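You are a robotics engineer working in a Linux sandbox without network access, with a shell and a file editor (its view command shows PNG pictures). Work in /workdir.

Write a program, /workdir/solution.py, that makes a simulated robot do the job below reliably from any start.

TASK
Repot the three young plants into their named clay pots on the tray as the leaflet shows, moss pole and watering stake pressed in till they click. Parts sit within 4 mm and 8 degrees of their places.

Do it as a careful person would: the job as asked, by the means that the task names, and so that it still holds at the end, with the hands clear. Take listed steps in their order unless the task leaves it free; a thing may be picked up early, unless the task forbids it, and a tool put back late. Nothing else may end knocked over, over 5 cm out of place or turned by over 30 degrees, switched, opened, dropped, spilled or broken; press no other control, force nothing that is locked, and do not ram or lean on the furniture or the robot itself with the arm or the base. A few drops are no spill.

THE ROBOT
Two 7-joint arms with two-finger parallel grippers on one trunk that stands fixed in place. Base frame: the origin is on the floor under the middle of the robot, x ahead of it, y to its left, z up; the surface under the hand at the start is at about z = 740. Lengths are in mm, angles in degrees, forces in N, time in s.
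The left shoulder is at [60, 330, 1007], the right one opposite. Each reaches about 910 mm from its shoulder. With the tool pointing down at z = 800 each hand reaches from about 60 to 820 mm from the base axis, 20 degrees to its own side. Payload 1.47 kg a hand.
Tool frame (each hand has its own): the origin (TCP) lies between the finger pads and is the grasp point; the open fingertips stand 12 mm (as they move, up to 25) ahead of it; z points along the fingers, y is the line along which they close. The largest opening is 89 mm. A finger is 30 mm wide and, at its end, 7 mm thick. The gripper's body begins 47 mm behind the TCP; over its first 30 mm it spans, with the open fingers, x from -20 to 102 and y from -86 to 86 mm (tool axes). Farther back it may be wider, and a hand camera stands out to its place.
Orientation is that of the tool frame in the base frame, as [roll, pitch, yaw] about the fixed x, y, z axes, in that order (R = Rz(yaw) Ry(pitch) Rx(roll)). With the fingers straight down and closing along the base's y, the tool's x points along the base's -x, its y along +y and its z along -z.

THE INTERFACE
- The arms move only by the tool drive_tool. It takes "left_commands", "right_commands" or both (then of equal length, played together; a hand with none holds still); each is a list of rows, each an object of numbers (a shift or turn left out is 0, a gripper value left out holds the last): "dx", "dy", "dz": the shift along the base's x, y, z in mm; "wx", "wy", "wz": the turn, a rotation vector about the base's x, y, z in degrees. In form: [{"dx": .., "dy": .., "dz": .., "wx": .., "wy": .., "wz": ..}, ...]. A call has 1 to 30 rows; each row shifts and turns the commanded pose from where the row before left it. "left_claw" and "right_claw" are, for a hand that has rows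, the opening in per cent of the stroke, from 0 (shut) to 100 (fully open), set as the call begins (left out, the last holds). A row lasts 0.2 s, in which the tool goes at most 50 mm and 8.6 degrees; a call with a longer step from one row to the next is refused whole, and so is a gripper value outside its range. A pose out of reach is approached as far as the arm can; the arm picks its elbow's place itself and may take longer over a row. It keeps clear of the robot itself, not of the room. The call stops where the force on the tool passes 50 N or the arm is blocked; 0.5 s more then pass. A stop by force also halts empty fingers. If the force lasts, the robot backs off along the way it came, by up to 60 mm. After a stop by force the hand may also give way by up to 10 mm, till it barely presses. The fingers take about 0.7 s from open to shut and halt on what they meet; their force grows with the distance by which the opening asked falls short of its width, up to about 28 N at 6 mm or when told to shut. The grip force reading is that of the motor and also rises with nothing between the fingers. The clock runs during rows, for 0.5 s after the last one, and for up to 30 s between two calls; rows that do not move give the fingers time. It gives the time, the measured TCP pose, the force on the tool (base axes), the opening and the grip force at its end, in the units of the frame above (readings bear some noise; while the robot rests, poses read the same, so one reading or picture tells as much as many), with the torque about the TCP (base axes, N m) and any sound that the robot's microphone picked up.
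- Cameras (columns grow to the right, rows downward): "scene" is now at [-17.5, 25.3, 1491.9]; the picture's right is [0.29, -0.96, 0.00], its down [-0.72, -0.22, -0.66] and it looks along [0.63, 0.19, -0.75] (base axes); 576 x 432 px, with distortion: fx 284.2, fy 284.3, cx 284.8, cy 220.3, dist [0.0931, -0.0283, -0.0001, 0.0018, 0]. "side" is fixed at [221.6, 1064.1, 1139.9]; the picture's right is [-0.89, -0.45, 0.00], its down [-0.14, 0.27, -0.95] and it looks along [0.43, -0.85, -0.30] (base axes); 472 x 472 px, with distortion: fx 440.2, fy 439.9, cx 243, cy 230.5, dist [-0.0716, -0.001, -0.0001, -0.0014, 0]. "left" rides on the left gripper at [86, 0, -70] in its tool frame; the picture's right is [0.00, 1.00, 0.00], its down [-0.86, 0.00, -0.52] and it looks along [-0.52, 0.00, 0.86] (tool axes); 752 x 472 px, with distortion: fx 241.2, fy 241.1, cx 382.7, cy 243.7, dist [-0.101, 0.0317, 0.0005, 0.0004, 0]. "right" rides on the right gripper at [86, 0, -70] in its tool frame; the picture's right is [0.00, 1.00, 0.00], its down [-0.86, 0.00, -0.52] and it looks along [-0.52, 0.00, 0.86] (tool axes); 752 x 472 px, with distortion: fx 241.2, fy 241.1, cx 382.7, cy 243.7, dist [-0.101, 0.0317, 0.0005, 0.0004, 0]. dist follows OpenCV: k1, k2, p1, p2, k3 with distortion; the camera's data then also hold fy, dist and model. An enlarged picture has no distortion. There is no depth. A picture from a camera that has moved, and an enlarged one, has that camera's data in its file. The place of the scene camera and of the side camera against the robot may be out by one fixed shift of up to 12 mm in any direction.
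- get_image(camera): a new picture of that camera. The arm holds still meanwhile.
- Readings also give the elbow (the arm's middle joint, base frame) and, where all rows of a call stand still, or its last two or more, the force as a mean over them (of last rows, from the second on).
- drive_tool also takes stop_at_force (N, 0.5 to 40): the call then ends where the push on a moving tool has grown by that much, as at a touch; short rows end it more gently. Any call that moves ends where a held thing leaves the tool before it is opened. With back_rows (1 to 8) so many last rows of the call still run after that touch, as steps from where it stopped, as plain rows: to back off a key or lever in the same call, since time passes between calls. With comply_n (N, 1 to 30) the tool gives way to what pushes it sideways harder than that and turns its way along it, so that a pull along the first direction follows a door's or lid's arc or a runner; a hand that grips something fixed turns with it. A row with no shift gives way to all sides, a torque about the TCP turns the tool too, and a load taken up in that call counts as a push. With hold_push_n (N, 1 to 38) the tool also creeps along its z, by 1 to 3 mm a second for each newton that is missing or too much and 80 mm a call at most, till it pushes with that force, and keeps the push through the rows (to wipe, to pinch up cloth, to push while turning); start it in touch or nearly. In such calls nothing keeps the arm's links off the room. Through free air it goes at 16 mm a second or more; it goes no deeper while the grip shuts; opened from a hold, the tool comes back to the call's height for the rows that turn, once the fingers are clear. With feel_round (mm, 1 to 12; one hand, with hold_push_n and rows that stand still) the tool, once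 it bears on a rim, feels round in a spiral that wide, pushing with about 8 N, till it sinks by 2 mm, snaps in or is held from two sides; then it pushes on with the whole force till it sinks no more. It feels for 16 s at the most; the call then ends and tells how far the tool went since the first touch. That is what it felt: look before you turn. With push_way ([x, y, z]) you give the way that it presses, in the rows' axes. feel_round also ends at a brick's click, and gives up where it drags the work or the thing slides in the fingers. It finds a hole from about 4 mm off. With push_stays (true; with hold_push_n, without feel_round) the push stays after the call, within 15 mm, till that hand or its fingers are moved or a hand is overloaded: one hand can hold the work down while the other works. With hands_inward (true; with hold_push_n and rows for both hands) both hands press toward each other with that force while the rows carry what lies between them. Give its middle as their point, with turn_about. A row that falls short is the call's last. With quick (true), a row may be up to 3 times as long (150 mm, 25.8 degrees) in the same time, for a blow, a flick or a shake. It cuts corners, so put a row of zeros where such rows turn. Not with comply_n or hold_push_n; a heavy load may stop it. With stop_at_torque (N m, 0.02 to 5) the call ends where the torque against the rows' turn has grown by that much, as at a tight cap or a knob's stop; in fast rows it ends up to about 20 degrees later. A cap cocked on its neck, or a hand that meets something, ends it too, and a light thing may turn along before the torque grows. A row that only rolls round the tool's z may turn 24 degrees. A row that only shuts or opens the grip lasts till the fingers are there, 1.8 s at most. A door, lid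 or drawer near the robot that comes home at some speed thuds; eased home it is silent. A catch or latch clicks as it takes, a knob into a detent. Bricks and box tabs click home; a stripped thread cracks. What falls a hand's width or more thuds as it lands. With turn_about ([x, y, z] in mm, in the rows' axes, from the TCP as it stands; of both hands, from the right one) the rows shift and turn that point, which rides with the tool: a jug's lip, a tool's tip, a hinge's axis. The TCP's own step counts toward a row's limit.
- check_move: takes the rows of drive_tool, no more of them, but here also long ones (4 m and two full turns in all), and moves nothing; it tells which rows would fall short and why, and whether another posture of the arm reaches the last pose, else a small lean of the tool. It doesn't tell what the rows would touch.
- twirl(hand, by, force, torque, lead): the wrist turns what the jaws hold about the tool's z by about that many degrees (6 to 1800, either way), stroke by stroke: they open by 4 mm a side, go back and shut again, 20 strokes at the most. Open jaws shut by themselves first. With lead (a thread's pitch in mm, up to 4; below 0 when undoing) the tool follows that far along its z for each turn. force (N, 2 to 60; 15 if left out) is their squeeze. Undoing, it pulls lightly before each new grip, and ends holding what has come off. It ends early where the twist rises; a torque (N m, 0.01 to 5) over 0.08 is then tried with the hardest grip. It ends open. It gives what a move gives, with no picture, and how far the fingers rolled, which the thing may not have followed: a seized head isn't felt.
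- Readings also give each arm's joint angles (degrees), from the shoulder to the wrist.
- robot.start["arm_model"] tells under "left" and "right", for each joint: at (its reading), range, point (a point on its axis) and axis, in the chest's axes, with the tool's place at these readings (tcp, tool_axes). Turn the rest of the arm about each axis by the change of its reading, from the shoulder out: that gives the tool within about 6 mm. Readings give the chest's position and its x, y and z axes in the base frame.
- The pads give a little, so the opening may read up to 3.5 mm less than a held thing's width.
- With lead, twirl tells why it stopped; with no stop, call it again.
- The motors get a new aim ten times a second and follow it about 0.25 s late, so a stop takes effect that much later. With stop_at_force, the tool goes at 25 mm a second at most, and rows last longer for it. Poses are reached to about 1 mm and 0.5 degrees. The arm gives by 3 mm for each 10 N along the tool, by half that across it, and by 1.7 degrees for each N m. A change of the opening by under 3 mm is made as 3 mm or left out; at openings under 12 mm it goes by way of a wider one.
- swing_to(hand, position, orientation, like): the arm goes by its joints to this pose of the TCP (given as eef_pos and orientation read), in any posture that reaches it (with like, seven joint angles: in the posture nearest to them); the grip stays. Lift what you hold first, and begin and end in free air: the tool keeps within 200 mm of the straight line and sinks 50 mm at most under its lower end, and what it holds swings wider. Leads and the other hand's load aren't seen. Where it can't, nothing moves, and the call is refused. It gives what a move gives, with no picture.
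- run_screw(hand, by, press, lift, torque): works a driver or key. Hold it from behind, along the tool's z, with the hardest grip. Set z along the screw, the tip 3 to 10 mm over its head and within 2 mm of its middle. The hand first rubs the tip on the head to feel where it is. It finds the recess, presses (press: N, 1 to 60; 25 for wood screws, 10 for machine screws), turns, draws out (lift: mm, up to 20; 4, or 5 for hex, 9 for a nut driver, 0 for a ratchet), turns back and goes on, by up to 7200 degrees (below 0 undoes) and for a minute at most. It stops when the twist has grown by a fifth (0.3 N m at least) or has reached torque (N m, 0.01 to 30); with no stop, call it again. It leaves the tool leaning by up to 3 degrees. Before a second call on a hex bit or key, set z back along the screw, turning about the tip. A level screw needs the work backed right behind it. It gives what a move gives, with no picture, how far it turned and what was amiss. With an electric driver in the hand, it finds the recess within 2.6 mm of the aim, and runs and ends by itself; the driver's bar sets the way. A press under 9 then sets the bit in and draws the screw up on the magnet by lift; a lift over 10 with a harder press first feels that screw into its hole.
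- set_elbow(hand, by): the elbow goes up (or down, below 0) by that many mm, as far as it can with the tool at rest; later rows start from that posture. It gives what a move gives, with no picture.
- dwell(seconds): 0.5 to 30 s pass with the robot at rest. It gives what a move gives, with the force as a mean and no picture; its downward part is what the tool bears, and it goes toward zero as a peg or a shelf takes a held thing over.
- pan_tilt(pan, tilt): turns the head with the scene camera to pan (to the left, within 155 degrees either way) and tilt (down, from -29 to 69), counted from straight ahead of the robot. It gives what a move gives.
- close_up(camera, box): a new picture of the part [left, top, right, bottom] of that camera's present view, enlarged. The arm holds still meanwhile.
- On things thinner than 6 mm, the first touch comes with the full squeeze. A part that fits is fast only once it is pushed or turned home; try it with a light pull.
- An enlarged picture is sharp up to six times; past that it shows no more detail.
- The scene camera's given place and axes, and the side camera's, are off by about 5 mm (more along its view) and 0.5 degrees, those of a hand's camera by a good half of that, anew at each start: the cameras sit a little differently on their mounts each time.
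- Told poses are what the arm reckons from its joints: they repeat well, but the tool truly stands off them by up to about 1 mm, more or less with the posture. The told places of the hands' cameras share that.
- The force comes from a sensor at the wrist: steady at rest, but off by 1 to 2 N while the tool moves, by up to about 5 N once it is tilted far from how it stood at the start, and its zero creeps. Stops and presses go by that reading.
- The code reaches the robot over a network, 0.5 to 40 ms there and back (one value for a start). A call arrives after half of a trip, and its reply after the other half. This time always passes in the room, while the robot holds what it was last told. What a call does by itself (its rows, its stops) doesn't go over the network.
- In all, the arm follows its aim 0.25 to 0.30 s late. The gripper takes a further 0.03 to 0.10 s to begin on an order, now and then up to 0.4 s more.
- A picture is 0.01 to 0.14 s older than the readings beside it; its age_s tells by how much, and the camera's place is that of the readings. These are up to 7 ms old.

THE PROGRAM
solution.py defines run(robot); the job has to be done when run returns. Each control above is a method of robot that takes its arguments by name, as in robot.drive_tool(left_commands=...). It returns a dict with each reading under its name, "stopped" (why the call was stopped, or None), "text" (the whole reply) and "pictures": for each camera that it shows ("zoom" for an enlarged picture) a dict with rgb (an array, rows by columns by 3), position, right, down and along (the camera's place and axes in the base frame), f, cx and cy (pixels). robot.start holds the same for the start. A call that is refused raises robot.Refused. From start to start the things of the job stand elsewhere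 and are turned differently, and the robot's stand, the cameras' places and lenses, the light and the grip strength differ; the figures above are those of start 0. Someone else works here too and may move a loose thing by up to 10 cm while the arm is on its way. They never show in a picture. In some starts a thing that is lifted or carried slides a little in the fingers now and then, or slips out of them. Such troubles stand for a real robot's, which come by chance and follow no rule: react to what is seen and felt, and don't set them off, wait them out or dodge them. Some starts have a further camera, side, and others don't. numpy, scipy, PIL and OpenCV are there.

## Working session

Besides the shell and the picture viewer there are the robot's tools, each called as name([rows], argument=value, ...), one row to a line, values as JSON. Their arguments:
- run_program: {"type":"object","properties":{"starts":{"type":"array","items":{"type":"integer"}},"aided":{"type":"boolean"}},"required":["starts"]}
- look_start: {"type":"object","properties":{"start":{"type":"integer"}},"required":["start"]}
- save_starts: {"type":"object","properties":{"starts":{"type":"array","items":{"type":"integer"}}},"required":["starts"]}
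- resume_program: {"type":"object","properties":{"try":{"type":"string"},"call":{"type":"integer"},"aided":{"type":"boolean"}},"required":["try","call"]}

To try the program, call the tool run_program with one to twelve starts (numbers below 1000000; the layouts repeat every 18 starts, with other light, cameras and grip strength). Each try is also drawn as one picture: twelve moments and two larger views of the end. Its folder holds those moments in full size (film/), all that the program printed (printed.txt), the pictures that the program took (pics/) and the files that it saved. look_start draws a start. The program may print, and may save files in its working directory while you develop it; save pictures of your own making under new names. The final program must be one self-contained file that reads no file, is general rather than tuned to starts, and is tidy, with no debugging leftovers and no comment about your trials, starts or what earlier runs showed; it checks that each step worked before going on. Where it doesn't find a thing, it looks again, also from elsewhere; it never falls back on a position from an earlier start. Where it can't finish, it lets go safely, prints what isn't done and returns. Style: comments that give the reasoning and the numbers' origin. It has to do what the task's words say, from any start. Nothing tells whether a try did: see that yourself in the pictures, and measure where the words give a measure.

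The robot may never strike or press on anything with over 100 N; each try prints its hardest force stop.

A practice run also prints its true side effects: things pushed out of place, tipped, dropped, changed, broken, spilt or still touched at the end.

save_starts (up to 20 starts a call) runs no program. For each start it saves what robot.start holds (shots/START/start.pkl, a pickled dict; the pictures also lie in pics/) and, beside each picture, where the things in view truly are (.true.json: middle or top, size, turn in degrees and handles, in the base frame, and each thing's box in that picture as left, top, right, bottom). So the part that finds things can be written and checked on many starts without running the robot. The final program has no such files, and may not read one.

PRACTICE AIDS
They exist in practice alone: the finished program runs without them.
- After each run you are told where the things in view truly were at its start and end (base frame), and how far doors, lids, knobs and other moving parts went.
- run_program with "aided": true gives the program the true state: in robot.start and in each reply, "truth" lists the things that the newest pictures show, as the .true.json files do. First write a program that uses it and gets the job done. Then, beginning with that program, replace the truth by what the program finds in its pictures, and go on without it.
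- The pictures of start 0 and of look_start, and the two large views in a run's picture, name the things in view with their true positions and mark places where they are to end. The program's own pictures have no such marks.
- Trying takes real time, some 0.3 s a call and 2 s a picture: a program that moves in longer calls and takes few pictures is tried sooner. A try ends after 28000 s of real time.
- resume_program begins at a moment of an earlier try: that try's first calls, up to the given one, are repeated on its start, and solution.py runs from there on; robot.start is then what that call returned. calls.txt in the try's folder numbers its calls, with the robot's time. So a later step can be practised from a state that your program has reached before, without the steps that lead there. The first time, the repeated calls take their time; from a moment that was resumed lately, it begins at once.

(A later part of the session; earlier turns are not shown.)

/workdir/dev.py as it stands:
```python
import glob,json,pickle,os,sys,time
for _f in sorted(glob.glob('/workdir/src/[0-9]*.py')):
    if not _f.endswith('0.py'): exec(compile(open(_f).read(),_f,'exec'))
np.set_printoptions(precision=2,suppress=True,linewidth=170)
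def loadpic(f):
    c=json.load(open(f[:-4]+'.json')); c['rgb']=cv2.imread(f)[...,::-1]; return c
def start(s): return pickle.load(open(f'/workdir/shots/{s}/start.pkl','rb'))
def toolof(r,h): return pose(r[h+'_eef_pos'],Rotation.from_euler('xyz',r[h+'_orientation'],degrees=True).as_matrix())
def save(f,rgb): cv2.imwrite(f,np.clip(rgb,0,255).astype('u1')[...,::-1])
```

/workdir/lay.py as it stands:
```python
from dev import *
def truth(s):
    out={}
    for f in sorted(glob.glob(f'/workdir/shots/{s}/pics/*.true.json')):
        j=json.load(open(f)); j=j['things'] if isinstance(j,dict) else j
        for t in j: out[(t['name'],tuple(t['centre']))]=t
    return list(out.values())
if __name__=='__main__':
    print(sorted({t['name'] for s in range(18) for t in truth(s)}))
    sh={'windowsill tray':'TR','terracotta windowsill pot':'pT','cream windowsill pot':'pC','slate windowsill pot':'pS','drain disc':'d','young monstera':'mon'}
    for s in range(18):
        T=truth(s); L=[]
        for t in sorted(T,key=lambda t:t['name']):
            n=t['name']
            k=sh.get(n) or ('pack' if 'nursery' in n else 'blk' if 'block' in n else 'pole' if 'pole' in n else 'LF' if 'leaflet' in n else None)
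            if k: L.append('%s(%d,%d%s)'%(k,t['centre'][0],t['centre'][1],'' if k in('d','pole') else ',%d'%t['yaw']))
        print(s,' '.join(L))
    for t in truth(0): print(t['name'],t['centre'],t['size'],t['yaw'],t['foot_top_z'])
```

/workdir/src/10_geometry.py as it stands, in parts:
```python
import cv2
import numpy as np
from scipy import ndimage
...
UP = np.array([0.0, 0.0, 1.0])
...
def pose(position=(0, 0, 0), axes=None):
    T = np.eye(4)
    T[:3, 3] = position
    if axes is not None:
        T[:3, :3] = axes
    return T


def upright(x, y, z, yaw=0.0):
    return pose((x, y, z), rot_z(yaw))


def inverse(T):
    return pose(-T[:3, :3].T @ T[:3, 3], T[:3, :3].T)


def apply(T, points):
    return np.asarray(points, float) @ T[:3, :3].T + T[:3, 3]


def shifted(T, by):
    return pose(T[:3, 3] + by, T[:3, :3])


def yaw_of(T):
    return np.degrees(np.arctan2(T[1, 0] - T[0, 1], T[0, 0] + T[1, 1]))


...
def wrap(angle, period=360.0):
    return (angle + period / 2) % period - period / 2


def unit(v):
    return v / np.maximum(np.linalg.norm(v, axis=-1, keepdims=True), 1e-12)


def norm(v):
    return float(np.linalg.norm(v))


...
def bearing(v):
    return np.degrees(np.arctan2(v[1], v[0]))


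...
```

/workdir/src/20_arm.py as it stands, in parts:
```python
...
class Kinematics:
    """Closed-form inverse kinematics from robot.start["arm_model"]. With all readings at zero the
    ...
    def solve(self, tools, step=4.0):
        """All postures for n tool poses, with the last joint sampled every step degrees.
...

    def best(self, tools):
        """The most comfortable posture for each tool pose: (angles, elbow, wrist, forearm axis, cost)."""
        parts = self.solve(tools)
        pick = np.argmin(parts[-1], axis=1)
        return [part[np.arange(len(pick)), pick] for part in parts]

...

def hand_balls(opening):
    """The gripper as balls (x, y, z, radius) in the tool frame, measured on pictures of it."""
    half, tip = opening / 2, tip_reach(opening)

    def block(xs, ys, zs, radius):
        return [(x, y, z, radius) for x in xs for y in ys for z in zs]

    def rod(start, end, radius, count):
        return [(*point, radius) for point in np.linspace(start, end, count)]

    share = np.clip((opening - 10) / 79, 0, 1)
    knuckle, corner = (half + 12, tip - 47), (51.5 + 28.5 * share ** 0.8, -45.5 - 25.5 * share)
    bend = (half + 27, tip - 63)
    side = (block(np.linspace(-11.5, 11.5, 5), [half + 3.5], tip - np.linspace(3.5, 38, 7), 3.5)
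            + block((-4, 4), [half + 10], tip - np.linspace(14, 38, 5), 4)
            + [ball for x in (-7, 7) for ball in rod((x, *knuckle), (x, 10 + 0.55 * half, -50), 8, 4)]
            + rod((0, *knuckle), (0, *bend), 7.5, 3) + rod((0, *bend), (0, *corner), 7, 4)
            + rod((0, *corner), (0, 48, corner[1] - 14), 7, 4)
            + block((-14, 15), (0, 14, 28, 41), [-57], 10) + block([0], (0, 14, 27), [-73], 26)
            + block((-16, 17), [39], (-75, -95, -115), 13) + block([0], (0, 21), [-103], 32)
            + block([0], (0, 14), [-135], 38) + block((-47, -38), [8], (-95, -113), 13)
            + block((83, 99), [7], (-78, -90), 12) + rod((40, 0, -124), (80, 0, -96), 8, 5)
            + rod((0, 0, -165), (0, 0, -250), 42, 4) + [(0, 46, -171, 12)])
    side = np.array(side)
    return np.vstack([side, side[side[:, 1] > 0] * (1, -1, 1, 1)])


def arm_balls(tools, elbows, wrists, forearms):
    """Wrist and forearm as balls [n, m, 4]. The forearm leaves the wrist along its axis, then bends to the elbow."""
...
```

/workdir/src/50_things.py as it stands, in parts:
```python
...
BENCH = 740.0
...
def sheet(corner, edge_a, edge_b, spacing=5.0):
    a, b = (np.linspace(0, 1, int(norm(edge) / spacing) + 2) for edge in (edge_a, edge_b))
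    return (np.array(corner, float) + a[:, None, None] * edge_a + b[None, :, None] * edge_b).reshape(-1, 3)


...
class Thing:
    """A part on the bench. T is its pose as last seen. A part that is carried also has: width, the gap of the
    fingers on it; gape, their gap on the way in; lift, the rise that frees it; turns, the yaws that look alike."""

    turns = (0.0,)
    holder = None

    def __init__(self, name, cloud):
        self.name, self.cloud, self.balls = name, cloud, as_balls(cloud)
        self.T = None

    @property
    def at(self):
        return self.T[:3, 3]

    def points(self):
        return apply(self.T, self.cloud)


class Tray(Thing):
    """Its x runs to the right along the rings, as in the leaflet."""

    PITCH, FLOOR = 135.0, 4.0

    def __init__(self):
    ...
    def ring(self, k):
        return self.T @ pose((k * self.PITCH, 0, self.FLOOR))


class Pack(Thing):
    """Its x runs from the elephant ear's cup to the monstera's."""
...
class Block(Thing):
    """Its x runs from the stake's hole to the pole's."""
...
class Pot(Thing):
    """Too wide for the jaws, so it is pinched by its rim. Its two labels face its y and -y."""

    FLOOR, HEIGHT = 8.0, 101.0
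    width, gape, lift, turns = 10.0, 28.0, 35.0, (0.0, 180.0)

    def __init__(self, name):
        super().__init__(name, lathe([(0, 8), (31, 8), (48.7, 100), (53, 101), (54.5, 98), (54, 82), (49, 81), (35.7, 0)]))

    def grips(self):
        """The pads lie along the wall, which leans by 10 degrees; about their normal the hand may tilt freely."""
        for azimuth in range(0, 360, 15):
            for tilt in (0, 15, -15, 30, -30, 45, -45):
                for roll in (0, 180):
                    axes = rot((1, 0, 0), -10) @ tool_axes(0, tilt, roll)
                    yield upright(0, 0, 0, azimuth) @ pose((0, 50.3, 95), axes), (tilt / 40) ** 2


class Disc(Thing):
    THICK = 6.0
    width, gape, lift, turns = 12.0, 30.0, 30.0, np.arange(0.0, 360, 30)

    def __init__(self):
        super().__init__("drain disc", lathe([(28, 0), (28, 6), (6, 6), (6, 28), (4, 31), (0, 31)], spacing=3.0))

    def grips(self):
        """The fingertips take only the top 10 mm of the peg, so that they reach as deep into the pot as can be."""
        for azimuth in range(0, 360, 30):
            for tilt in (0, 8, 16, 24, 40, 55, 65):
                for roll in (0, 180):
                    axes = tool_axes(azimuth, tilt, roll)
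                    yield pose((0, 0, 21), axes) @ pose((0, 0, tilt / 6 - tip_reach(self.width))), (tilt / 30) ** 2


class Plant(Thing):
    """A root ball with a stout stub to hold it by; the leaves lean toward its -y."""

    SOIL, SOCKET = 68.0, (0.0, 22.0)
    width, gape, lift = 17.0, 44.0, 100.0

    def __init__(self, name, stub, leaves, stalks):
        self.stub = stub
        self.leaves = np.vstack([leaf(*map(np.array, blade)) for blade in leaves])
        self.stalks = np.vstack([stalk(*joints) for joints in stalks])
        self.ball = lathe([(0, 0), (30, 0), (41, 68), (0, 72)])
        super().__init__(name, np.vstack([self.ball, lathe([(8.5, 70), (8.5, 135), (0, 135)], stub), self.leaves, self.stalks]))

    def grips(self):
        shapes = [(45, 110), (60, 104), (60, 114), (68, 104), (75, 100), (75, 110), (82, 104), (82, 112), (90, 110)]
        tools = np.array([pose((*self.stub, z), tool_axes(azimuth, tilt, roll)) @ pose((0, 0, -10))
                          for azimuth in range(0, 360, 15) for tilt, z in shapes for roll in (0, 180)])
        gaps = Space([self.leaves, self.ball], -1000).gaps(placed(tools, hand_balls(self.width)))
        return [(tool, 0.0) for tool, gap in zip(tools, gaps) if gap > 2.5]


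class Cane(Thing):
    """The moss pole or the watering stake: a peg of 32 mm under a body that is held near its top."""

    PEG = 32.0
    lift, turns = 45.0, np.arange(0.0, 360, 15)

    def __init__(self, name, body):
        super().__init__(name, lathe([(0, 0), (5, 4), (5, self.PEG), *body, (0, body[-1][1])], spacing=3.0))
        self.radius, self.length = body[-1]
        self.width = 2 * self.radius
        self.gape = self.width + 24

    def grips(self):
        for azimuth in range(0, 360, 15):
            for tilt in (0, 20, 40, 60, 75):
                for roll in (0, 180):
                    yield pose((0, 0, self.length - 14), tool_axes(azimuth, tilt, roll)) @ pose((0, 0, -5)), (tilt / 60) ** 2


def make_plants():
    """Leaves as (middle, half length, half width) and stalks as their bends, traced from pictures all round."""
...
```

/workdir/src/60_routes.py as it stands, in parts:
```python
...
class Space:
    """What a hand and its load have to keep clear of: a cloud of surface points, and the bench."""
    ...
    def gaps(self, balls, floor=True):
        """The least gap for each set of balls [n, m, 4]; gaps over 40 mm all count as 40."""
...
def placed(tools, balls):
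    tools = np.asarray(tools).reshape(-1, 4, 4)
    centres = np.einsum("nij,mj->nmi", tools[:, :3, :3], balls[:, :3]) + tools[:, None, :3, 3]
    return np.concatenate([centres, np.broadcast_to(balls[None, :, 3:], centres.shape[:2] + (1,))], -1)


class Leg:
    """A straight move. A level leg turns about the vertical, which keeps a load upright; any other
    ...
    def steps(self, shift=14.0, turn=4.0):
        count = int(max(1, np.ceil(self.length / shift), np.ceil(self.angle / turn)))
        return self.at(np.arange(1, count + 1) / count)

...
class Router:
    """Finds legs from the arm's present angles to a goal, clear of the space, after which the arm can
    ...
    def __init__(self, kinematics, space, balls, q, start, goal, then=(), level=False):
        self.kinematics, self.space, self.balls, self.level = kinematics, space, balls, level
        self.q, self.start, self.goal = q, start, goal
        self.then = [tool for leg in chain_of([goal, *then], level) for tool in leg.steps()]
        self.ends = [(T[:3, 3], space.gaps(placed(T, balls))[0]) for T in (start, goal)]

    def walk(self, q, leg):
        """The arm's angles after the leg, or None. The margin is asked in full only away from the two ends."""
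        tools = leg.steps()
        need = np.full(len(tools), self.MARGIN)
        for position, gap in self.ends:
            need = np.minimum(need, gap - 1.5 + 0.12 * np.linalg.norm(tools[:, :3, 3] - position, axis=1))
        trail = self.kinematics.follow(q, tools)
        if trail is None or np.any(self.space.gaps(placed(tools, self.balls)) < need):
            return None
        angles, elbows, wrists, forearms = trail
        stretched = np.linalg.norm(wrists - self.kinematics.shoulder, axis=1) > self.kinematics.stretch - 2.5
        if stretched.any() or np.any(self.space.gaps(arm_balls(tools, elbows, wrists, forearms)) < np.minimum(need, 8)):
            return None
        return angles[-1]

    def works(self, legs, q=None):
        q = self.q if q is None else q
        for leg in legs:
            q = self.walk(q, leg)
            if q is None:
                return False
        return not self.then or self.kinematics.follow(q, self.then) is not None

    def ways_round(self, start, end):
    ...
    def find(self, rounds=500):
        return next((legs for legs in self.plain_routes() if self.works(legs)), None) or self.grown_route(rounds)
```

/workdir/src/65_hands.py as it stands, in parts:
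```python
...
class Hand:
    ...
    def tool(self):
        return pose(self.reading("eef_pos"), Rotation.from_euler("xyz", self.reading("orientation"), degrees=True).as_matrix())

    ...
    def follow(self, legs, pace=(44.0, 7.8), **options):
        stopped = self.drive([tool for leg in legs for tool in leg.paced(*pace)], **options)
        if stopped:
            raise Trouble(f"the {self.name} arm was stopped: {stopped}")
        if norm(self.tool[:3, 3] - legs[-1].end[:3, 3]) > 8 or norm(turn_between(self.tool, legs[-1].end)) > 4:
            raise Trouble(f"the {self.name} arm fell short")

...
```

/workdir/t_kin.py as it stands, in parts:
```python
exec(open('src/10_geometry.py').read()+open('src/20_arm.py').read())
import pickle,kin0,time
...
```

```bash
cd /workdir && df -h . | tail -1 && cat > src/70_plans.py <<'EOF'


# ---------------------------------------------------------------- choosing a grip

class Bench:
    """The parts as last seen, and the fixed things round them."""

    def __init__(self):
        self.tray, self.pack, self.block = Tray(), Pack(), Block()
        self.pots = [Pot(name + " pot") for name in ("terracotta", "cream", "slate")]
        self.discs = [Disc() for _ in range(3)]
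        self.plants = make_plants()
        self.pole = Cane("moss pole", [(12.3, 32), (12.3, 222)])
        self.stake = Cane("watering stake", [(8, 32), (8, 76), (14, 94), (14, 124)])
        self.things = [self.tray, self.pack, self.block, *self.pots, *self.discs, *self.plants, self.pole, self.stake]
        self.fixed = []

    def space(self, without=()):
        return Space(self.fixed + [thing.points() for thing in self.things if thing.T is not None and thing not in without], BENCH)


class Move:
    """One part carried by one hand: the tool's pose in the part's frame, where the part is set down,
    and the ways (in the part's frame) by which the open hand comes and leaves."""

    def __init__(self, hand, thing, grip, target, way_in, way_out):
        self.hand, self.thing, self.grip, self.target = hand, thing, grip, target
        self.way_in, self.way_out = way_in, way_out

    def pick_poses(self):
        grasp = self.thing.T @ self.grip
        return [self.thing.T @ shifted(self.grip, self.way_in), grasp, shifted(grasp, self.thing.lift * UP)]

    def put_poses(self, target=None, grip=None):
        target, grip = self.target if target is None else target, self.grip if grip is None else grip
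        return [shifted(target @ grip, self.thing.lift * UP), target @ grip, target @ shifted(grip, self.way_out)]


class Planner:
    WAY, LEAST_GAP = 70.0, 2.0

    def __init__(self, bench, thing):
        self.bench, self.thing = bench, thing
        self.grips, self.dislike = thing.grip_table()
        self.others, self.own = bench.space(without=[thing]), Space([thing.cloud], -1000)
        self.known = {}

    def access(self, k, T, gape):
        """With the part at T: the least gap round the hand at grip k, on its best way to it, and that way."""
        key = (k, T.tobytes(), gape)
        if key not in self.known:
            grip, opened, shut = self.grips[k], hand_balls(gape), hand_balls(self.thing.width)
            gap, best = self.others.gaps(placed(T @ grip, opened))[0], (-1.0, None)
            if gap >= self.LEAST_GAP:
                rising = [shifted(T @ grip, z * UP) for z in np.linspace(0, self.thing.lift, 4)]
                gap = min(gap, self.others.gaps(placed(rising, shut)).min())
                for way in (-grip[:3, 2], unit(UP - grip[:3, 2]), unit(-grip[:3, 2] * (1, 1, 0.01)), UP):
                    path = np.array([shifted(grip, share * self.WAY * way) for share in (0, 0.1, 0.2, 0.35, 0.5, 0.75, 1)])
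                    least = min(gap, self.own.gaps(placed(path, opened)).min(), self.others.gaps(placed(T @ path, opened)).min())
                    if least > best[0] + 1.0:
                        best = (least, self.WAY * way)
                    if least > min(gap - 1, 7):
                        break
            self.known[key] = best
        return self.known[key]

    def comfort(self, hand, places, which):
        """The arm's cost [place, grip] for the grips which; inf where it can't reach or its links would touch."""
        tools = (np.array(places)[:, None] @ self.grips[which][None]).reshape(-1, 4, 4)
        cost = np.full(len(tools), np.inf)
        flange = tools[:, :3, 3] - norm(hand.kinematics.hand) * tools[:, :3, 2]
        near = np.flatnonzero(np.linalg.norm(flange - hand.kinematics.shoulder, axis=1) < hand.kinematics.stretch + 80)
        for part in np.array_split(near, len(near) // 500 + 1) if len(near) else ():
            _, elbows, wrists, forearms, value = hand.kinematics.best(tools[part])
            fine = np.isfinite(value)
            if fine.any():
                links = arm_balls(tools[part[fine]], elbows[fine], wrists[fine], forearms[fine])
                cost[part[fine]] = np.where(self.others.gaps(links) > 8, value[fine], np.inf)
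        return cost.reshape(len(places), -1)

    @staticmethod
    def tightness(gap):
        return (max(10.0 - gap, 0.0) / 3.5) ** 2

    def moves(self, hands, source, targets, surcharge=None, enough=25):
        """The best moves from source to any of the targets, as (cost, move)."""
        candidates, everything = [], np.arange(len(self.grips))
        for hand, extra in hands:
            first = self.comfort(hand, [source], everything)[0] + self.dislike + extra
            which = np.flatnonzero(np.isfinite(first))
            if len(which):
                turn = np.array([wrap(yaw_of(target) - yaw_of(source)) / 150 for target in targets]) ** 2
                cost = first[which] + self.comfort(hand, targets, which) + (turn + (0 if surcharge is None else surcharge))[:, None]
                candidates += [(cost[j, i], hand, which[i], j) for j, i in zip(*np.nonzero(np.isfinite(cost)))]
        found = []
        for cost, hand, k, j in sorted(candidates, key=lambda entry: entry[0]):
            if len(found) >= enough and (cost > found[0][0] or len(found) >= 6 * enough):
                break
            gap_in, way_in = self.access(k, source, self.thing.gape)
            if gap_in >= self.LEAST_GAP:
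                gap_out, way_out = self.access(k, targets[j], self.thing.release)
                if gap_out >= self.LEAST_GAP:
                    move = Move(hand, self.thing, self.grips[k], targets[j], way_in, way_out)
                    found.append((cost + self.tightness(gap_in) + self.tightness(gap_out), move))
                    found.sort(key=lambda entry: entry[0])
        return found

    def usable(self, hands, places, gape, count):
        """The count best grips at any of the places, as (cost, hand, k)."""
        candidates, found = [], []
        for hand, extra in hands:
            cost = self.comfort(hand, places, np.arange(len(self.grips))) + self.dislike + extra
            candidates += [(cost[j, k], hand, k, j) for j, k in zip(*np.nonzero(np.isfinite(cost)))]
        for cost, hand, k, j in sorted(candidates, key=lambda entry: entry[0]):
            if len(found) >= count and cost > found[count - 1][0]:
                break
            gap, _ = self.access(k, places[j], gape)
            if gap >= self.LEAST_GAP and not any(entry[1:] == (hand, k) for entry in found):
                found.append((cost + self.tightness(gap), hand, k))
                found.sort(key=lambda entry: entry[0])
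        return found[:count]

    def stopovers(self, hands, source, targets):
        """Where no one grip serves both ends: the best moves to a free spot of the bench, from which a second
        grip takes the part to its place."""
        spots = np.array([(x, y, BENCH) for x in (400, 470, 540, 610) for y in range(-180, 400, 70)])
        column = np.array([[(*spot[:2], BENCH + z, 60) for z in (30, 130, 230)] for spot in spots])
        spots = spots[self.others.gaps(column, floor=False) > 20]
        places = [upright(*spot, yaw) for spot in spots for yaw in (range(0, 360, 30) if len(self.thing.turns) < 3 else [0])]
        ends = [self.usable(hands, [source], self.thing.gape, 14), self.usable(hands, targets, self.thing.release, 14)]
        if not (places and all(ends)):
            return []
        costs = [np.stack([cost + self.comfort(hand, places, [k])[:, 0] for cost, hand, k in end], 1) for end in ends]
        total, found = costs[0].min(1) + costs[1].min(1), []
        for j in np.argsort(total)[:40]:
            picks = []
            for end, cost, gape in zip(ends, costs, (self.thing.release, self.thing.gape)):
                picks += [(cost[j, i], *end[i][1:]) for i in np.argsort(cost[j])[:3] if np.isfinite(cost[j, i])
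                          and self.access(end[i][2], places[j], gape)[0] >= self.LEAST_GAP][:1]
            if len(picks) == 2:
                _, hand, k = picks[0]
                move = Move(hand, self.thing, self.grips[k], places[j], self.access(k, source, self.thing.gape)[1],
                            self.access(k, places[j], self.thing.release)[1])
                found.append((picks[0][0] + picks[1][0], move))
                if len(found) >= 8:
                    break
        return sorted(found, key=lambda entry: entry[0])

    def rehearsed(self, move, rounds):
        """True if the arm can be led through the whole move from where it is."""
        hand, kinematics = move.hand, move.hand.kinematics
        pick, put = move.pick_poses(), move.put_poses()
        router = Router(kinematics, self.bench.space(), hand_balls(self.thing.gape), hand.angles, hand.tool, pick[0], pick[1:])
        if router.find(rounds) is None:
            return False
        loaded = np.vstack([hand_balls(self.thing.width), placed(inverse(move.grip), self.thing.balls)[0]])
        return Router(kinematics, self.others, loaded, router.arrival, pick[2], put[0], put[1:], level=True).find(rounds) is not None
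EOF
python3 - <<'EOF'
import re
p='src/60_routes.py'; s=open(p).read()
s=s.replace("""        return not self.then or self.kinematics.follow(q, self.then) is not None
""","""        trail = self.kinematics.follow(q, [self.goal, *self.then])
        if trail is not None:
            self.arrival = trail[0][-1]
        return trail is not None
""")
s=s.replace("""        self.q, self.start, self.goal = q, start, goal
""","""        self.q, self.start, self.goal, self.arrival = q, start, goal, None
""")
s=s.replace("""        trail = self.kinematics.follow(q, tools)
        if trail is None or np.any(self.space.gaps(placed(tools, self.balls)) < need):
            return None
""","""        for part in (slice(None, None, 4), slice(None)):
            if np.any(self.space.gaps(placed(tools[part], self.balls)) < need[part]):
                return None
        trail = self.kinematics.follow(q, tools)
        if trail is None:
            return None
""")
open(p,'w').write(s)
p='src/50_things.py'; s=open(p).read()
s=s.replace("""        self.T = None

    @property""","""        self.T, self.table = None, None

    @property""")
s=s.replace("""        return apply(self.T, self.cloud)
""","""        return apply(self.T, self.cloud)

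    def grip_table(self):
        \"\"\"The tool's poses on the part, and how much each is disliked.\"\"\"
        if self.table is None:
            self.table = [np.array(column) for column in zip(*self.grips())]
        return self.table
""")
s=s.replace("width, gape, lift, turns = 10.0, 28.0, 35.0, (0.0, 180.0)","width, gape, release, lift, turns = 10.0, 30.0, 26.0, 35.0, (0.0, 180.0)")
s=s.replace("width, gape, lift, turns = 12.0, 30.0, 30.0, np.arange(0.0, 360, 30)","width, gape, release, lift, turns = 12.0, 32.0, 19.0, 95.0, np.arange(0.0, 360, 30)")
s=s.replace("width, gape, lift = 17.0, 44.0, 100.0","width, gape, release, lift = 17.0, 48.0, 44.0, 100.0")
s=s.replace("self.gape = self.width + 24","self.gape, self.release = self.width + 26, self.width + 14")
s=s.replace("gape, their gap on the way in; lift","gape and release, their gap on the way in and out; lift")
open(p,'w').write(s)
EOF
cat > fake.py <<'EOF'
from dev import *
from lay import truth
class Refused(Exception): pass
class Fake:
    Refused=Refused
    def __init__(s,n):
        s.start=start(n); s.st={k:v for k,v in s.start.items() if k!='pictures'}; s.t=0
        s.kin={h:Kinematics(s.start['arm_model'][h],np.array(s.start['chest position'])) for h in('left','right')}
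    def drive_tool(s,**k):
        for h in s.kin:
            if h+'_commands' not in k: continue
            T=toolof(s.st,h); q=np.array(s.st[h+'_joint angles']); assert 1<=len(k[h+'_commands'])<=30
            for r in k[h+'_commands']:
                d=np.array([r.get(a,0) for a in('dx','dy','dz','wx','wy','wz')]); assert norm(d[:3])<=50 and norm(d[3:])<=8.6,d
                N=pose(T[:3,3]+d[:3],Rotation.from_rotvec(d[3:],degrees=True).as_matrix()@T[:3,:3]); s.t+=max(.2,norm(d[:3])/25 if 'stop_at_force' in k else 0)
                tr=s.kin[h].follow(q,Leg(T,N).steps())
                if tr is None: print('   FAKE: fell short'); break
                q=tr[0][-1]; T=N; s.st[h+'_elbow']=tr[1][-1]
            s.st[h+'_eef_pos']=T[:3,3]; s.st[h+'_orientation']=Rotation.from_matrix(T[:3,:3]).as_euler('xyz',degrees=True); s.st[h+'_joint angles']=q
            if h+'_claw' in k: s.st[h+'_opening']=k[h+'_claw']*.888
        s.t+=.5; s.st['stopped']=None; s.st['text']=''; s.st['t']=s.t; return dict(s.st)
def fill(b,tr):
    g=lambda n:[t for t in tr if n in t['name']]
    P=lambda t,yaw=None:upright(*t['centre'][:2],t['foot_top_z'][0],t['yaw'] if yaw is None else yaw)
    t=g('tray')[0]; b.tray.T=P(t,wrap(t['yaw']+90,180)-90)
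    for p in b.pots: p.T=P(g(p.name.split()[0]+' windowsill')[0])
    for d,t in zip(b.discs,g('disc')): d.T=P(t)
    for p in b.plants:
        t=g(p.name)[0]; p.T=P(t)@pose((0,9.2,0))
    b.pack.T=upright(*b.plants[1].at[:2],740,yaw_of(b.plants[1].T))
    b.pole.T=P(g('pole')[0]); b.stake.T=P(g('stake')[0]); b.block.T=upright(*(b.pole.at+b.stake.at)[:2]/2,740,bearing(b.pole.at-b.stake.at))
    x,y=b.tray.at[:2]
    b.fixed=[sheet((x+105,y-110,740),np.array([0,490,0]),np.array([110,0,270]),8),sheet((940,-900,740),np.array([0,1800,0]),np.array([0,0,700]),15),sheet((x+105,y-110,740),np.array([200,0,0]),np.array([110,0,270]),8)]
EOF
cat > t8.py <<'EOF'
from fake import *
class Rig: pass
def describe(m):
    z=m.grip[:3,2]; return '%s az %d tilt %d camup %d z %d'%(m.hand.name,bearing(z),np.degrees(np.arccos(-z[2])),m.grip[2,0]>0,m.grip[2,3])
for s in map(int,sys.argv[1:]):
    rig=Rig(); rig.robot=Fake(s); rig.state=rig.robot.st; hands=[Hand(rig,'left',1),Hand(rig,'right',-1)]; b=Bench(); fill(b,truth(s))
    for h in hands:
        q=h.kinematics.best(h.rest)[0][0]; rig.state[h.name+'_joint angles']=q; rig.state[h.name+'_eef_pos']=h.rest[:3,3]; rig.state[h.name+'_orientation']=Rotation.from_matrix(h.rest[:3,:3]).as_euler('xyz',degrees=True)
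    jobs=[(p,b.tray.ring(k-1)) for k,p in enumerate(b.pots)]+[(d,b.tray.ring(k-1)@pose((0,0,8+20))) for k,d in enumerate(b.discs)]
    PT=[b.tray.ring(k-1)@upright(0,0,14,110*(k==2)) for k in range(3)]
    jobs+=[(b.plants[k],PT[k]) for k in (2,1,0)]+[(b.pole,PT[0]@pose((0,22,38))),(b.stake,PT[2]@pose((0,22,38)))]
    print('start',s)
    for th,T in jobs:
        for stage in range(2):
            t0=time.time(); pl=Planner(b,th); H=[(h,0) for h in hands]; tg=[T@upright(0,0,0,a) for a in th.turns]
            ms=pl.moves(H,th.T,tg); kind='direct'
            if not ms or ms[0][0]>25:
                m2=pl.stopovers(H,th.T,tg)
                if m2: ms=m2; kind='stop'
            t1=time.time()
            if not ms: print('  ',th.name,'NONE',round(t1-t0,1)); th.T=T; break
            n=next((i for i,(c,m) in enumerate(ms[:6]) if pl.rehearsed(m,0)),None); c,m=ms[n or 0]
            print('  ',th.name,kind,round(c,1),describe(m),'reh',n,m.target[:2,3].round(),round(yaw_of(m.target)),'t %.1f %.1f'%(t1-t0,time.time()-t1)); th.T=m.target
            if kind=='direct':
                th.T=T@pose((0,0,-20*isinstance(th,Disc))); break
EOF
timeout 550 python3 t8.py 0 8
```

```text
/dev/vda        252G  1.7G   80G   3% /
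start 0
   terracotta pot direct 0.8 left az 0 tilt 9 camup 0 z 95 reh 0 [724. 366.] 90 t 2.7 0.2
   cream pot direct 0.6 left az 29 tilt 9 camup 1 z 95 reh 0 [724. 231.] -90 t 3.1 0.6
   slate pot direct 0.9 left az 105 tilt 9 camup 1 z 95 reh 1 [724.  96.] -90 t 3.1 2.0
   drain disc direct 3.4 left az 0 tilt 8 camup 1 z 43 reh 0 [724. 366.] 30 t 7.1 0.1
   drain disc direct 3.4 left az 0 tilt 0 camup 0 z 45 reh 0 [724. 231.] -90 t 7.0 0.1
   drain disc direct 3.5 left az 0 tilt 8 camup 1 z 43 reh 0 [724.  96.] -60 t 6.7 0.4
   elephant ear direct 0.1 left az -75 tilt 45 camup 0 z 117 reh 0 [724.  96.] 20 t 1.7 0.5
   money tree direct 2.1 left az 0 tilt 59 camup 1 z 109 reh 3 [724. 231.] -90 t 1.5 3.9
   monstera stop 6.8 right az -14 tilt 75 camup 1 z 102 reh 0 [400. 310.] 30 t 4.3 1.4
   monstera direct 6.4 left az 29 tilt 82 camup 0 z 105 reh None [724. 366.] -90 t 0.9 1.6
   moss pole direct 0.8 left az 135 tilt 20 camup 0 z 212 reh None [746. 366.] -90 t 1.3 7.3
   watering stake direct 2.8 left az 0 tilt 0 camup 0 z 115 reh None [716. 117.] -85 t 6.9 15.0
start 8
   terracotta pot direct 0.7 left az -30 tilt 9 camup 0 z 95 reh 0 [739. 284.] 90 t 3.2 0.2
   cream pot direct 0.6 left az 29 tilt 9 camup 1 z 95 reh 0 [739. 149.] -90 t 3.8 1.1
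   slate pot direct 0.6 left az 29 tilt 9 camup 1 z 95 reh 0 [739.  14.] -90 t 1.9 1.1
   drain disc direct 3.4 left az 0 tilt 8 camup 1 z 43 reh 0 [739. 284.] -30 t 7.3 0.1
   drain disc direct 3.4 left az 29 tilt 8 camup 1 z 43 reh 0 [739. 149.] -90 t 5.1 0.1
   drain disc direct 3.8 left az -120 tilt 15 camup 1 z 41 reh 0 [739.  14.] 90 t 3.2 0.2
   elephant ear direct 4.2 left az -30 tilt 59 camup 1 z 109 reh 1 [739.  14.] 20 t 2.1 5.2
   money tree direct 2.3 left az 0 tilt 75 camup 1 z 112 reh 4 [739. 149.] -90 t 1.3 16.7
   monstera stop 6.2 right az -14 tilt 75 camup 1 z 102 reh None [470. 310.] 90 t 3.5 10.7
   monstera direct 6.8 left az 29 tilt 82 camup 0 z 105 reh None [739. 284.] -90 t 1.4 6.0
   moss pole direct 0.9 left az 29 tilt 20 camup 1 z 212 reh None [761. 284.] -60 t 1.0 7.4
   watering stake direct 5.3 left az 29 tilt 20 camup 1 z 114 reh 0 [731.  35.] -70 t 3.3 0.1
```

```bash
cd /workdir && python3 - <<'EOF'
p='src/70_plans.py'; s=open(p).read()
s=s.replace("""        key = (k, T.tobytes(), gape)
        if key not in self.known:
            grip, opened, shut = self.grips[k], hand_balls(gape), hand_balls(self.thing.width)
""","""        grip = self.grips[k]
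        key = (np.round(T @ grip, 2) + 0.0).tobytes(), gape
        if key not in self.known:
            opened, shut = hand_balls(gape), hand_balls(self.thing.width)
""")
s=s.replace("""                        best = (least, self.WAY * way)
""","""                        best = (least, self.WAY * way @ grip[:3, :3])
""")
s=s.replace("""        tools = (np.array(places)[:, None] @ self.grips[which][None]).reshape(-1, 4, 4)
""","""        tools = (np.array(places)[:, None] @ self.grips[which][None]).reshape(-1, 4, 4)
        # On a round part many pairs of place and grip come to the same pose of the tool.
        _, first, same = np.unique(np.round(tools, 2).reshape(-1, 16) + 0.0, axis=0, return_index=True, return_inverse=True)
        tools = tools[first]
""")
s=s.replace("return cost.reshape(len(places), -1)","return cost[same.ravel()].reshape(len(places), -1)")
s=s.replace("hand.kinematics.best(tools[part])","hand.kinematics.best(tools[part], 12.0)")
s=s.replace("(in the part's frame) by which","(in the tool's frame) by which")
s=s.replace("self.thing.T @ shifted(self.grip, self.way_in)","grasp @ pose(self.way_in)").replace("target @ shifted(grip, self.way_out)","target @ grip @ pose(self.way_out)")
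open(p,'w').write(s)
p='src/20_arm.py'; s=open(p).read()
s=s.replace("def best(self, tools):","def best(self, tools, step=4.0):").replace("parts = self.solve(tools)","parts = self.solve(tools, step)")
s=s.replace("def hand_balls(opening):","@lru_cache(maxsize=None)\ndef hand_balls(opening):")
open(p,'w').write(s)
p='src/10_geometry.py'; s=open(p).read()
s=s.replace("import cv2\n","from functools import lru_cache\n\nimport cv2\n",1)
open(p,'w').write(s)
p='t8.py'; s=open(p).read()
s=s.replace("            print('  ',th.name,kind","""            if n is None:
                pick,put=m.pick_poses(),m.put_poses(); K=m.hand.kinematics
                print('     best q',[K.best(T_)[0][0].round() for T_ in (pick[1],put[1])],K.best(np.array(pick+put))[-1],m.hand.angles)
                r=Router(K,b.space(),hand_balls(th.gape),m.hand.angles,m.hand.tool,pick[0],pick[1:]); a=r.find(0); a2=a or r.find(200); print('     approach',a is not None,a2 is not None,r.arrival,[e[1] for e in r.ends])
                if a2:
                    r=Router(K,pl.others,np.vstack([hand_balls(th.width),placed(inverse(m.grip),th.balls)[0]]),r.arrival,pick[2],put[0],put[1:],level=True); print('     carry',r.find(200) is not None,[e[1] for e in r.ends])
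            print('  ',th.name,kind""").replace("ms[:6]","ms[:2]")
open(p,'w').write(s)
EOF
grep -n "range" -r runs/008_start0/printed.txt | head -1 | cut -c1-200; python3 -c "
from dev import *
print(start(0)['arm_model']['left']['range'])"; timeout 550 python3 t8.py 0 8
```

```text
[[-175.0, 175.0], [-116.0, 118.0], [-175.0, 175.0], [-3.0, 181.0], [-175.0, 175.0], [-95.0, 178.0], [-175.0, 175.0]]
start 0
   terracotta pot direct 0.9 left az 0 tilt 9 camup 0 z 95 reh 0 [724. 366.] 90 t 2.2 0.2
   cream pot direct 0.6 left az 29 tilt 9 camup 1 z 95 reh 0 [724. 231.] -90 t 2.5 0.6
   slate pot direct 0.9 left az 105 tilt 9 camup 1 z 95 reh 1 [724.  96.] -90 t 2.8 2.1
   drain disc direct 3.4 left az 0 tilt 8 camup 1 z 43 reh 0 [724. 366.] 30 t 1.5 0.1
   drain disc direct 3.4 left az 0 tilt 0 camup 0 z 45 reh 0 [724. 231.] -90 t 2.0 0.1
   drain disc direct 3.5 left az 0 tilt 8 camup 0 z 43 reh 0 [724.  96.] -60 t 2.1 0.5
   elephant ear direct 0.1 left az -75 tilt 45 camup 0 z 117 reh 0 [724.  96.] 20 t 1.8 0.5
     best q [array([  30.,   43.,   10.,   92., -133.,   32.,  140.]), array([ -16.,   62.,   10.,   58.,   58.,   85., -120.])] [0.06 0.05 0.03 0.6  0.53 1.89] [ -65.43  -36.79   -1.5   130.69    5.18   66.98 -108.  ]
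     approach False True [-89.29 -71.14 110.49  87.11 117.79   5.63 -50.32] [np.float64(40.0), np.float64(29.034133353684332)]
     carry True [np.float64(29.633581039563825), np.float64(21.360008561642257)]
   money tree direct 0.9 left az 0 tilt 68 camup 1 z 107 reh None [724. 231.] -90 t 1.5 6.0
   monstera stop 7.6 right az -14 tilt 75 camup 1 z 102 reh 0 [400. 240.] 30 t 3.9 2.7
     best q [array([ 47.,  26.,   9., 135., -65.,  94., -16.]), array([-46.,  53.,  30.,  91.,  71.,  64.,  44.])] [0.1  0.06 0.03 0.27 0.4  0.24] [ -65.43  -36.79   -1.5   130.69    5.18   66.98 -108.  ]
     approach False True [-38.64 -93.2   95.51 144.58  15.53  56.88 -94.57] [np.float64(40.0), np.float64(13.87206625012557)]
     carry False [np.float64(40.0), np.float64(21.360008561642257)]
   monstera direct 7.2 left az 29 tilt 82 camup 0 z 105 reh None [724. 366.] -90 t 0.6 22.8
     best q [array([  9.,  -6.,  19., 132.,  -3.,  34.,  12.]), array([ -4.,  28.,  -1.,  79.,   9.,  55., -24.])] [0.02 0.01 0.01 0.   0.   0.  ] [ -65.43  -36.79   -1.5   130.69    5.18   66.98 -108.  ]
     approach True True [-62.74 -54.51  70.45 122.34  60.52  68.   -31.08] [np.float64(40.0), np.float64(40.0)]
     carry False [np.float64(11.358486158431747), np.float64(8.513673655050717)]
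   moss pole direct 0.9 left az 75 tilt 20 camup 1 z 212 reh None [746. 366.] -90 t 0.3 4.8
     best q [array([  2.,   5.,  30., 131.,  -4.,  45., -60.]), array([ 20.,  52.,  -3.,  49.,   3.,  79., -68.])] [0.   0.   0.09 3.47 1.71  inf] [ -65.43  -36.79   -1.5   130.69    5.18   66.98 -108.  ]
     approach True True [-61.25 -19.01  88.53 126.65  23.1   56.12 -80.16] [np.float64(40.0), np.float64(40.0)]
     carry False [np.float64(11.358486158431747), np.float64(11.186832901931863)]
   watering stake direct 3.0 left az 0 tilt 0 camup 0 z 115 reh None [716. 117.] -85 t 1.4 10.6
start 8
   terracotta pot direct 0.7 left az -30 tilt 9 camup 0 z 95 reh 0 [739. 284.] 90 t 2.5 0.2
   cream pot direct 0.7 left az 29 tilt 9 camup 1 z 95 reh 0 [739. 149.] -90 t 3.2 1.0
   slate pot direct 0.6 left az 29 tilt 9 camup 1 z 95 reh 0 [739.  14.] -90 t 1.4 1.1
   drain disc direct 3.4 left az 0 tilt 0 camup 0 z 45 reh 0 [739. 284.] 0 t 1.6 0.2
   drain disc direct 3.4 left az 29 tilt 8 camup 0 z 43 reh 0 [739. 149.] -90 t 1.3 0.2
   drain disc direct 3.9 left az -120 tilt 15 camup 1 z 41 reh 0 [739.  14.] 90 t 0.8 0.2
   elephant ear direct 4.2 left az -30 tilt 59 camup 1 z 109 reh 0 [739.  14.] 20 t 2.3 0.2
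     best q [array([-30.,  50.,  27.,  90.,  70.,  59.,  48.]), array([  46.,   62.,   -7.,   61., -100.,   40.,  -56.])] [0.16 0.27 0.09 0.11 0.27 0.1 ] [ -65.38  -36.79   -1.56  130.69    5.14   66.98 -108.  ]
     approach True True [-36.91  41.14  35.86  92.47  65.17  58.41  58.54] [np.float64(40.0), np.float64(29.793115761891954)]
     carry False [np.float64(29.681903691988254), np.float64(21.360008561642267)]
   money tree direct 0.8 right az 90 tilt 75 camup 0 z 112 reh None [739. 149.] -90 t 1.6 24.9
     best q [array([  17.,   51.,   -4.,   83., -107.,   49.,  136.]), array([ 61.,  46.,   7.,  93., -68.,  95., 144.])] [0.07 0.01 0.03 0.11 0.18 0.14] [ -65.38  -36.79   -1.56  130.69    5.14   66.98 -108.  ]
     approach False True [-118.44  -80.25  102.05   92.12   14.92    6.9    67.1 ] [np.float64(40.0), np.float64(16.81394427208)]
     carry True [np.float64(33.387788645191314), np.float64(40.0)]
   monstera stop 7.4 right az -14 tilt 75 camup 1 z 102 reh None [470.  30.] -30 t 3.5 15.0
     best q [array([  52.,   22.,    8.,  142., -118.,   77.,  -16.]), array([-11.,  47.,  -7.,  94.,  99.,  78.,  40.])] [0.11 0.07 0.05 0.42 0.02 0.14] [ -65.38  -36.77   -1.56  130.67    5.14   66.97 -108.  ]
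     approach False True [ -40.27  -81.58  105.85  149.46   45.46  -12.03 -128.  ] [np.float64(40.0), np.float64(13.872066250125574)]
     carry False [np.float64(40.0), np.float64(21.360008561642257)]
   monstera direct 6.8 left az 29 tilt 82 camup 0 z 105 reh None [739. 284.] -90 t 0.9 25.0
     best q [array([ 30.,  27.,   2.,  89.,   8.,  46., -24.]), array([ -5.,  36.,   8.,  65.,  10.,  65., -48.])] [0.02 0.02 0.03 0.81 0.03 0.43] [ -65.38  -36.77   -1.56  130.67    5.14   66.97 -108.  ]
     approach True True [-104.25  -41.12  115.5    81.28   51.23   65.78  -45.2 ] [np.float64(40.0), np.float64(40.0)]
     carry False [np.float64(11.368553482104492), np.float64(7.580156961960062)]
   moss pole direct 0.9 left az 14 tilt 20 camup 1 z 212 reh None [761. 284.] -60 t 0.2 4.6
   watering stake direct 5.3 left az 29 tilt 20 camup 1 z 114 reh 0 [731.  35.] -70 t 1.0 0.1
```

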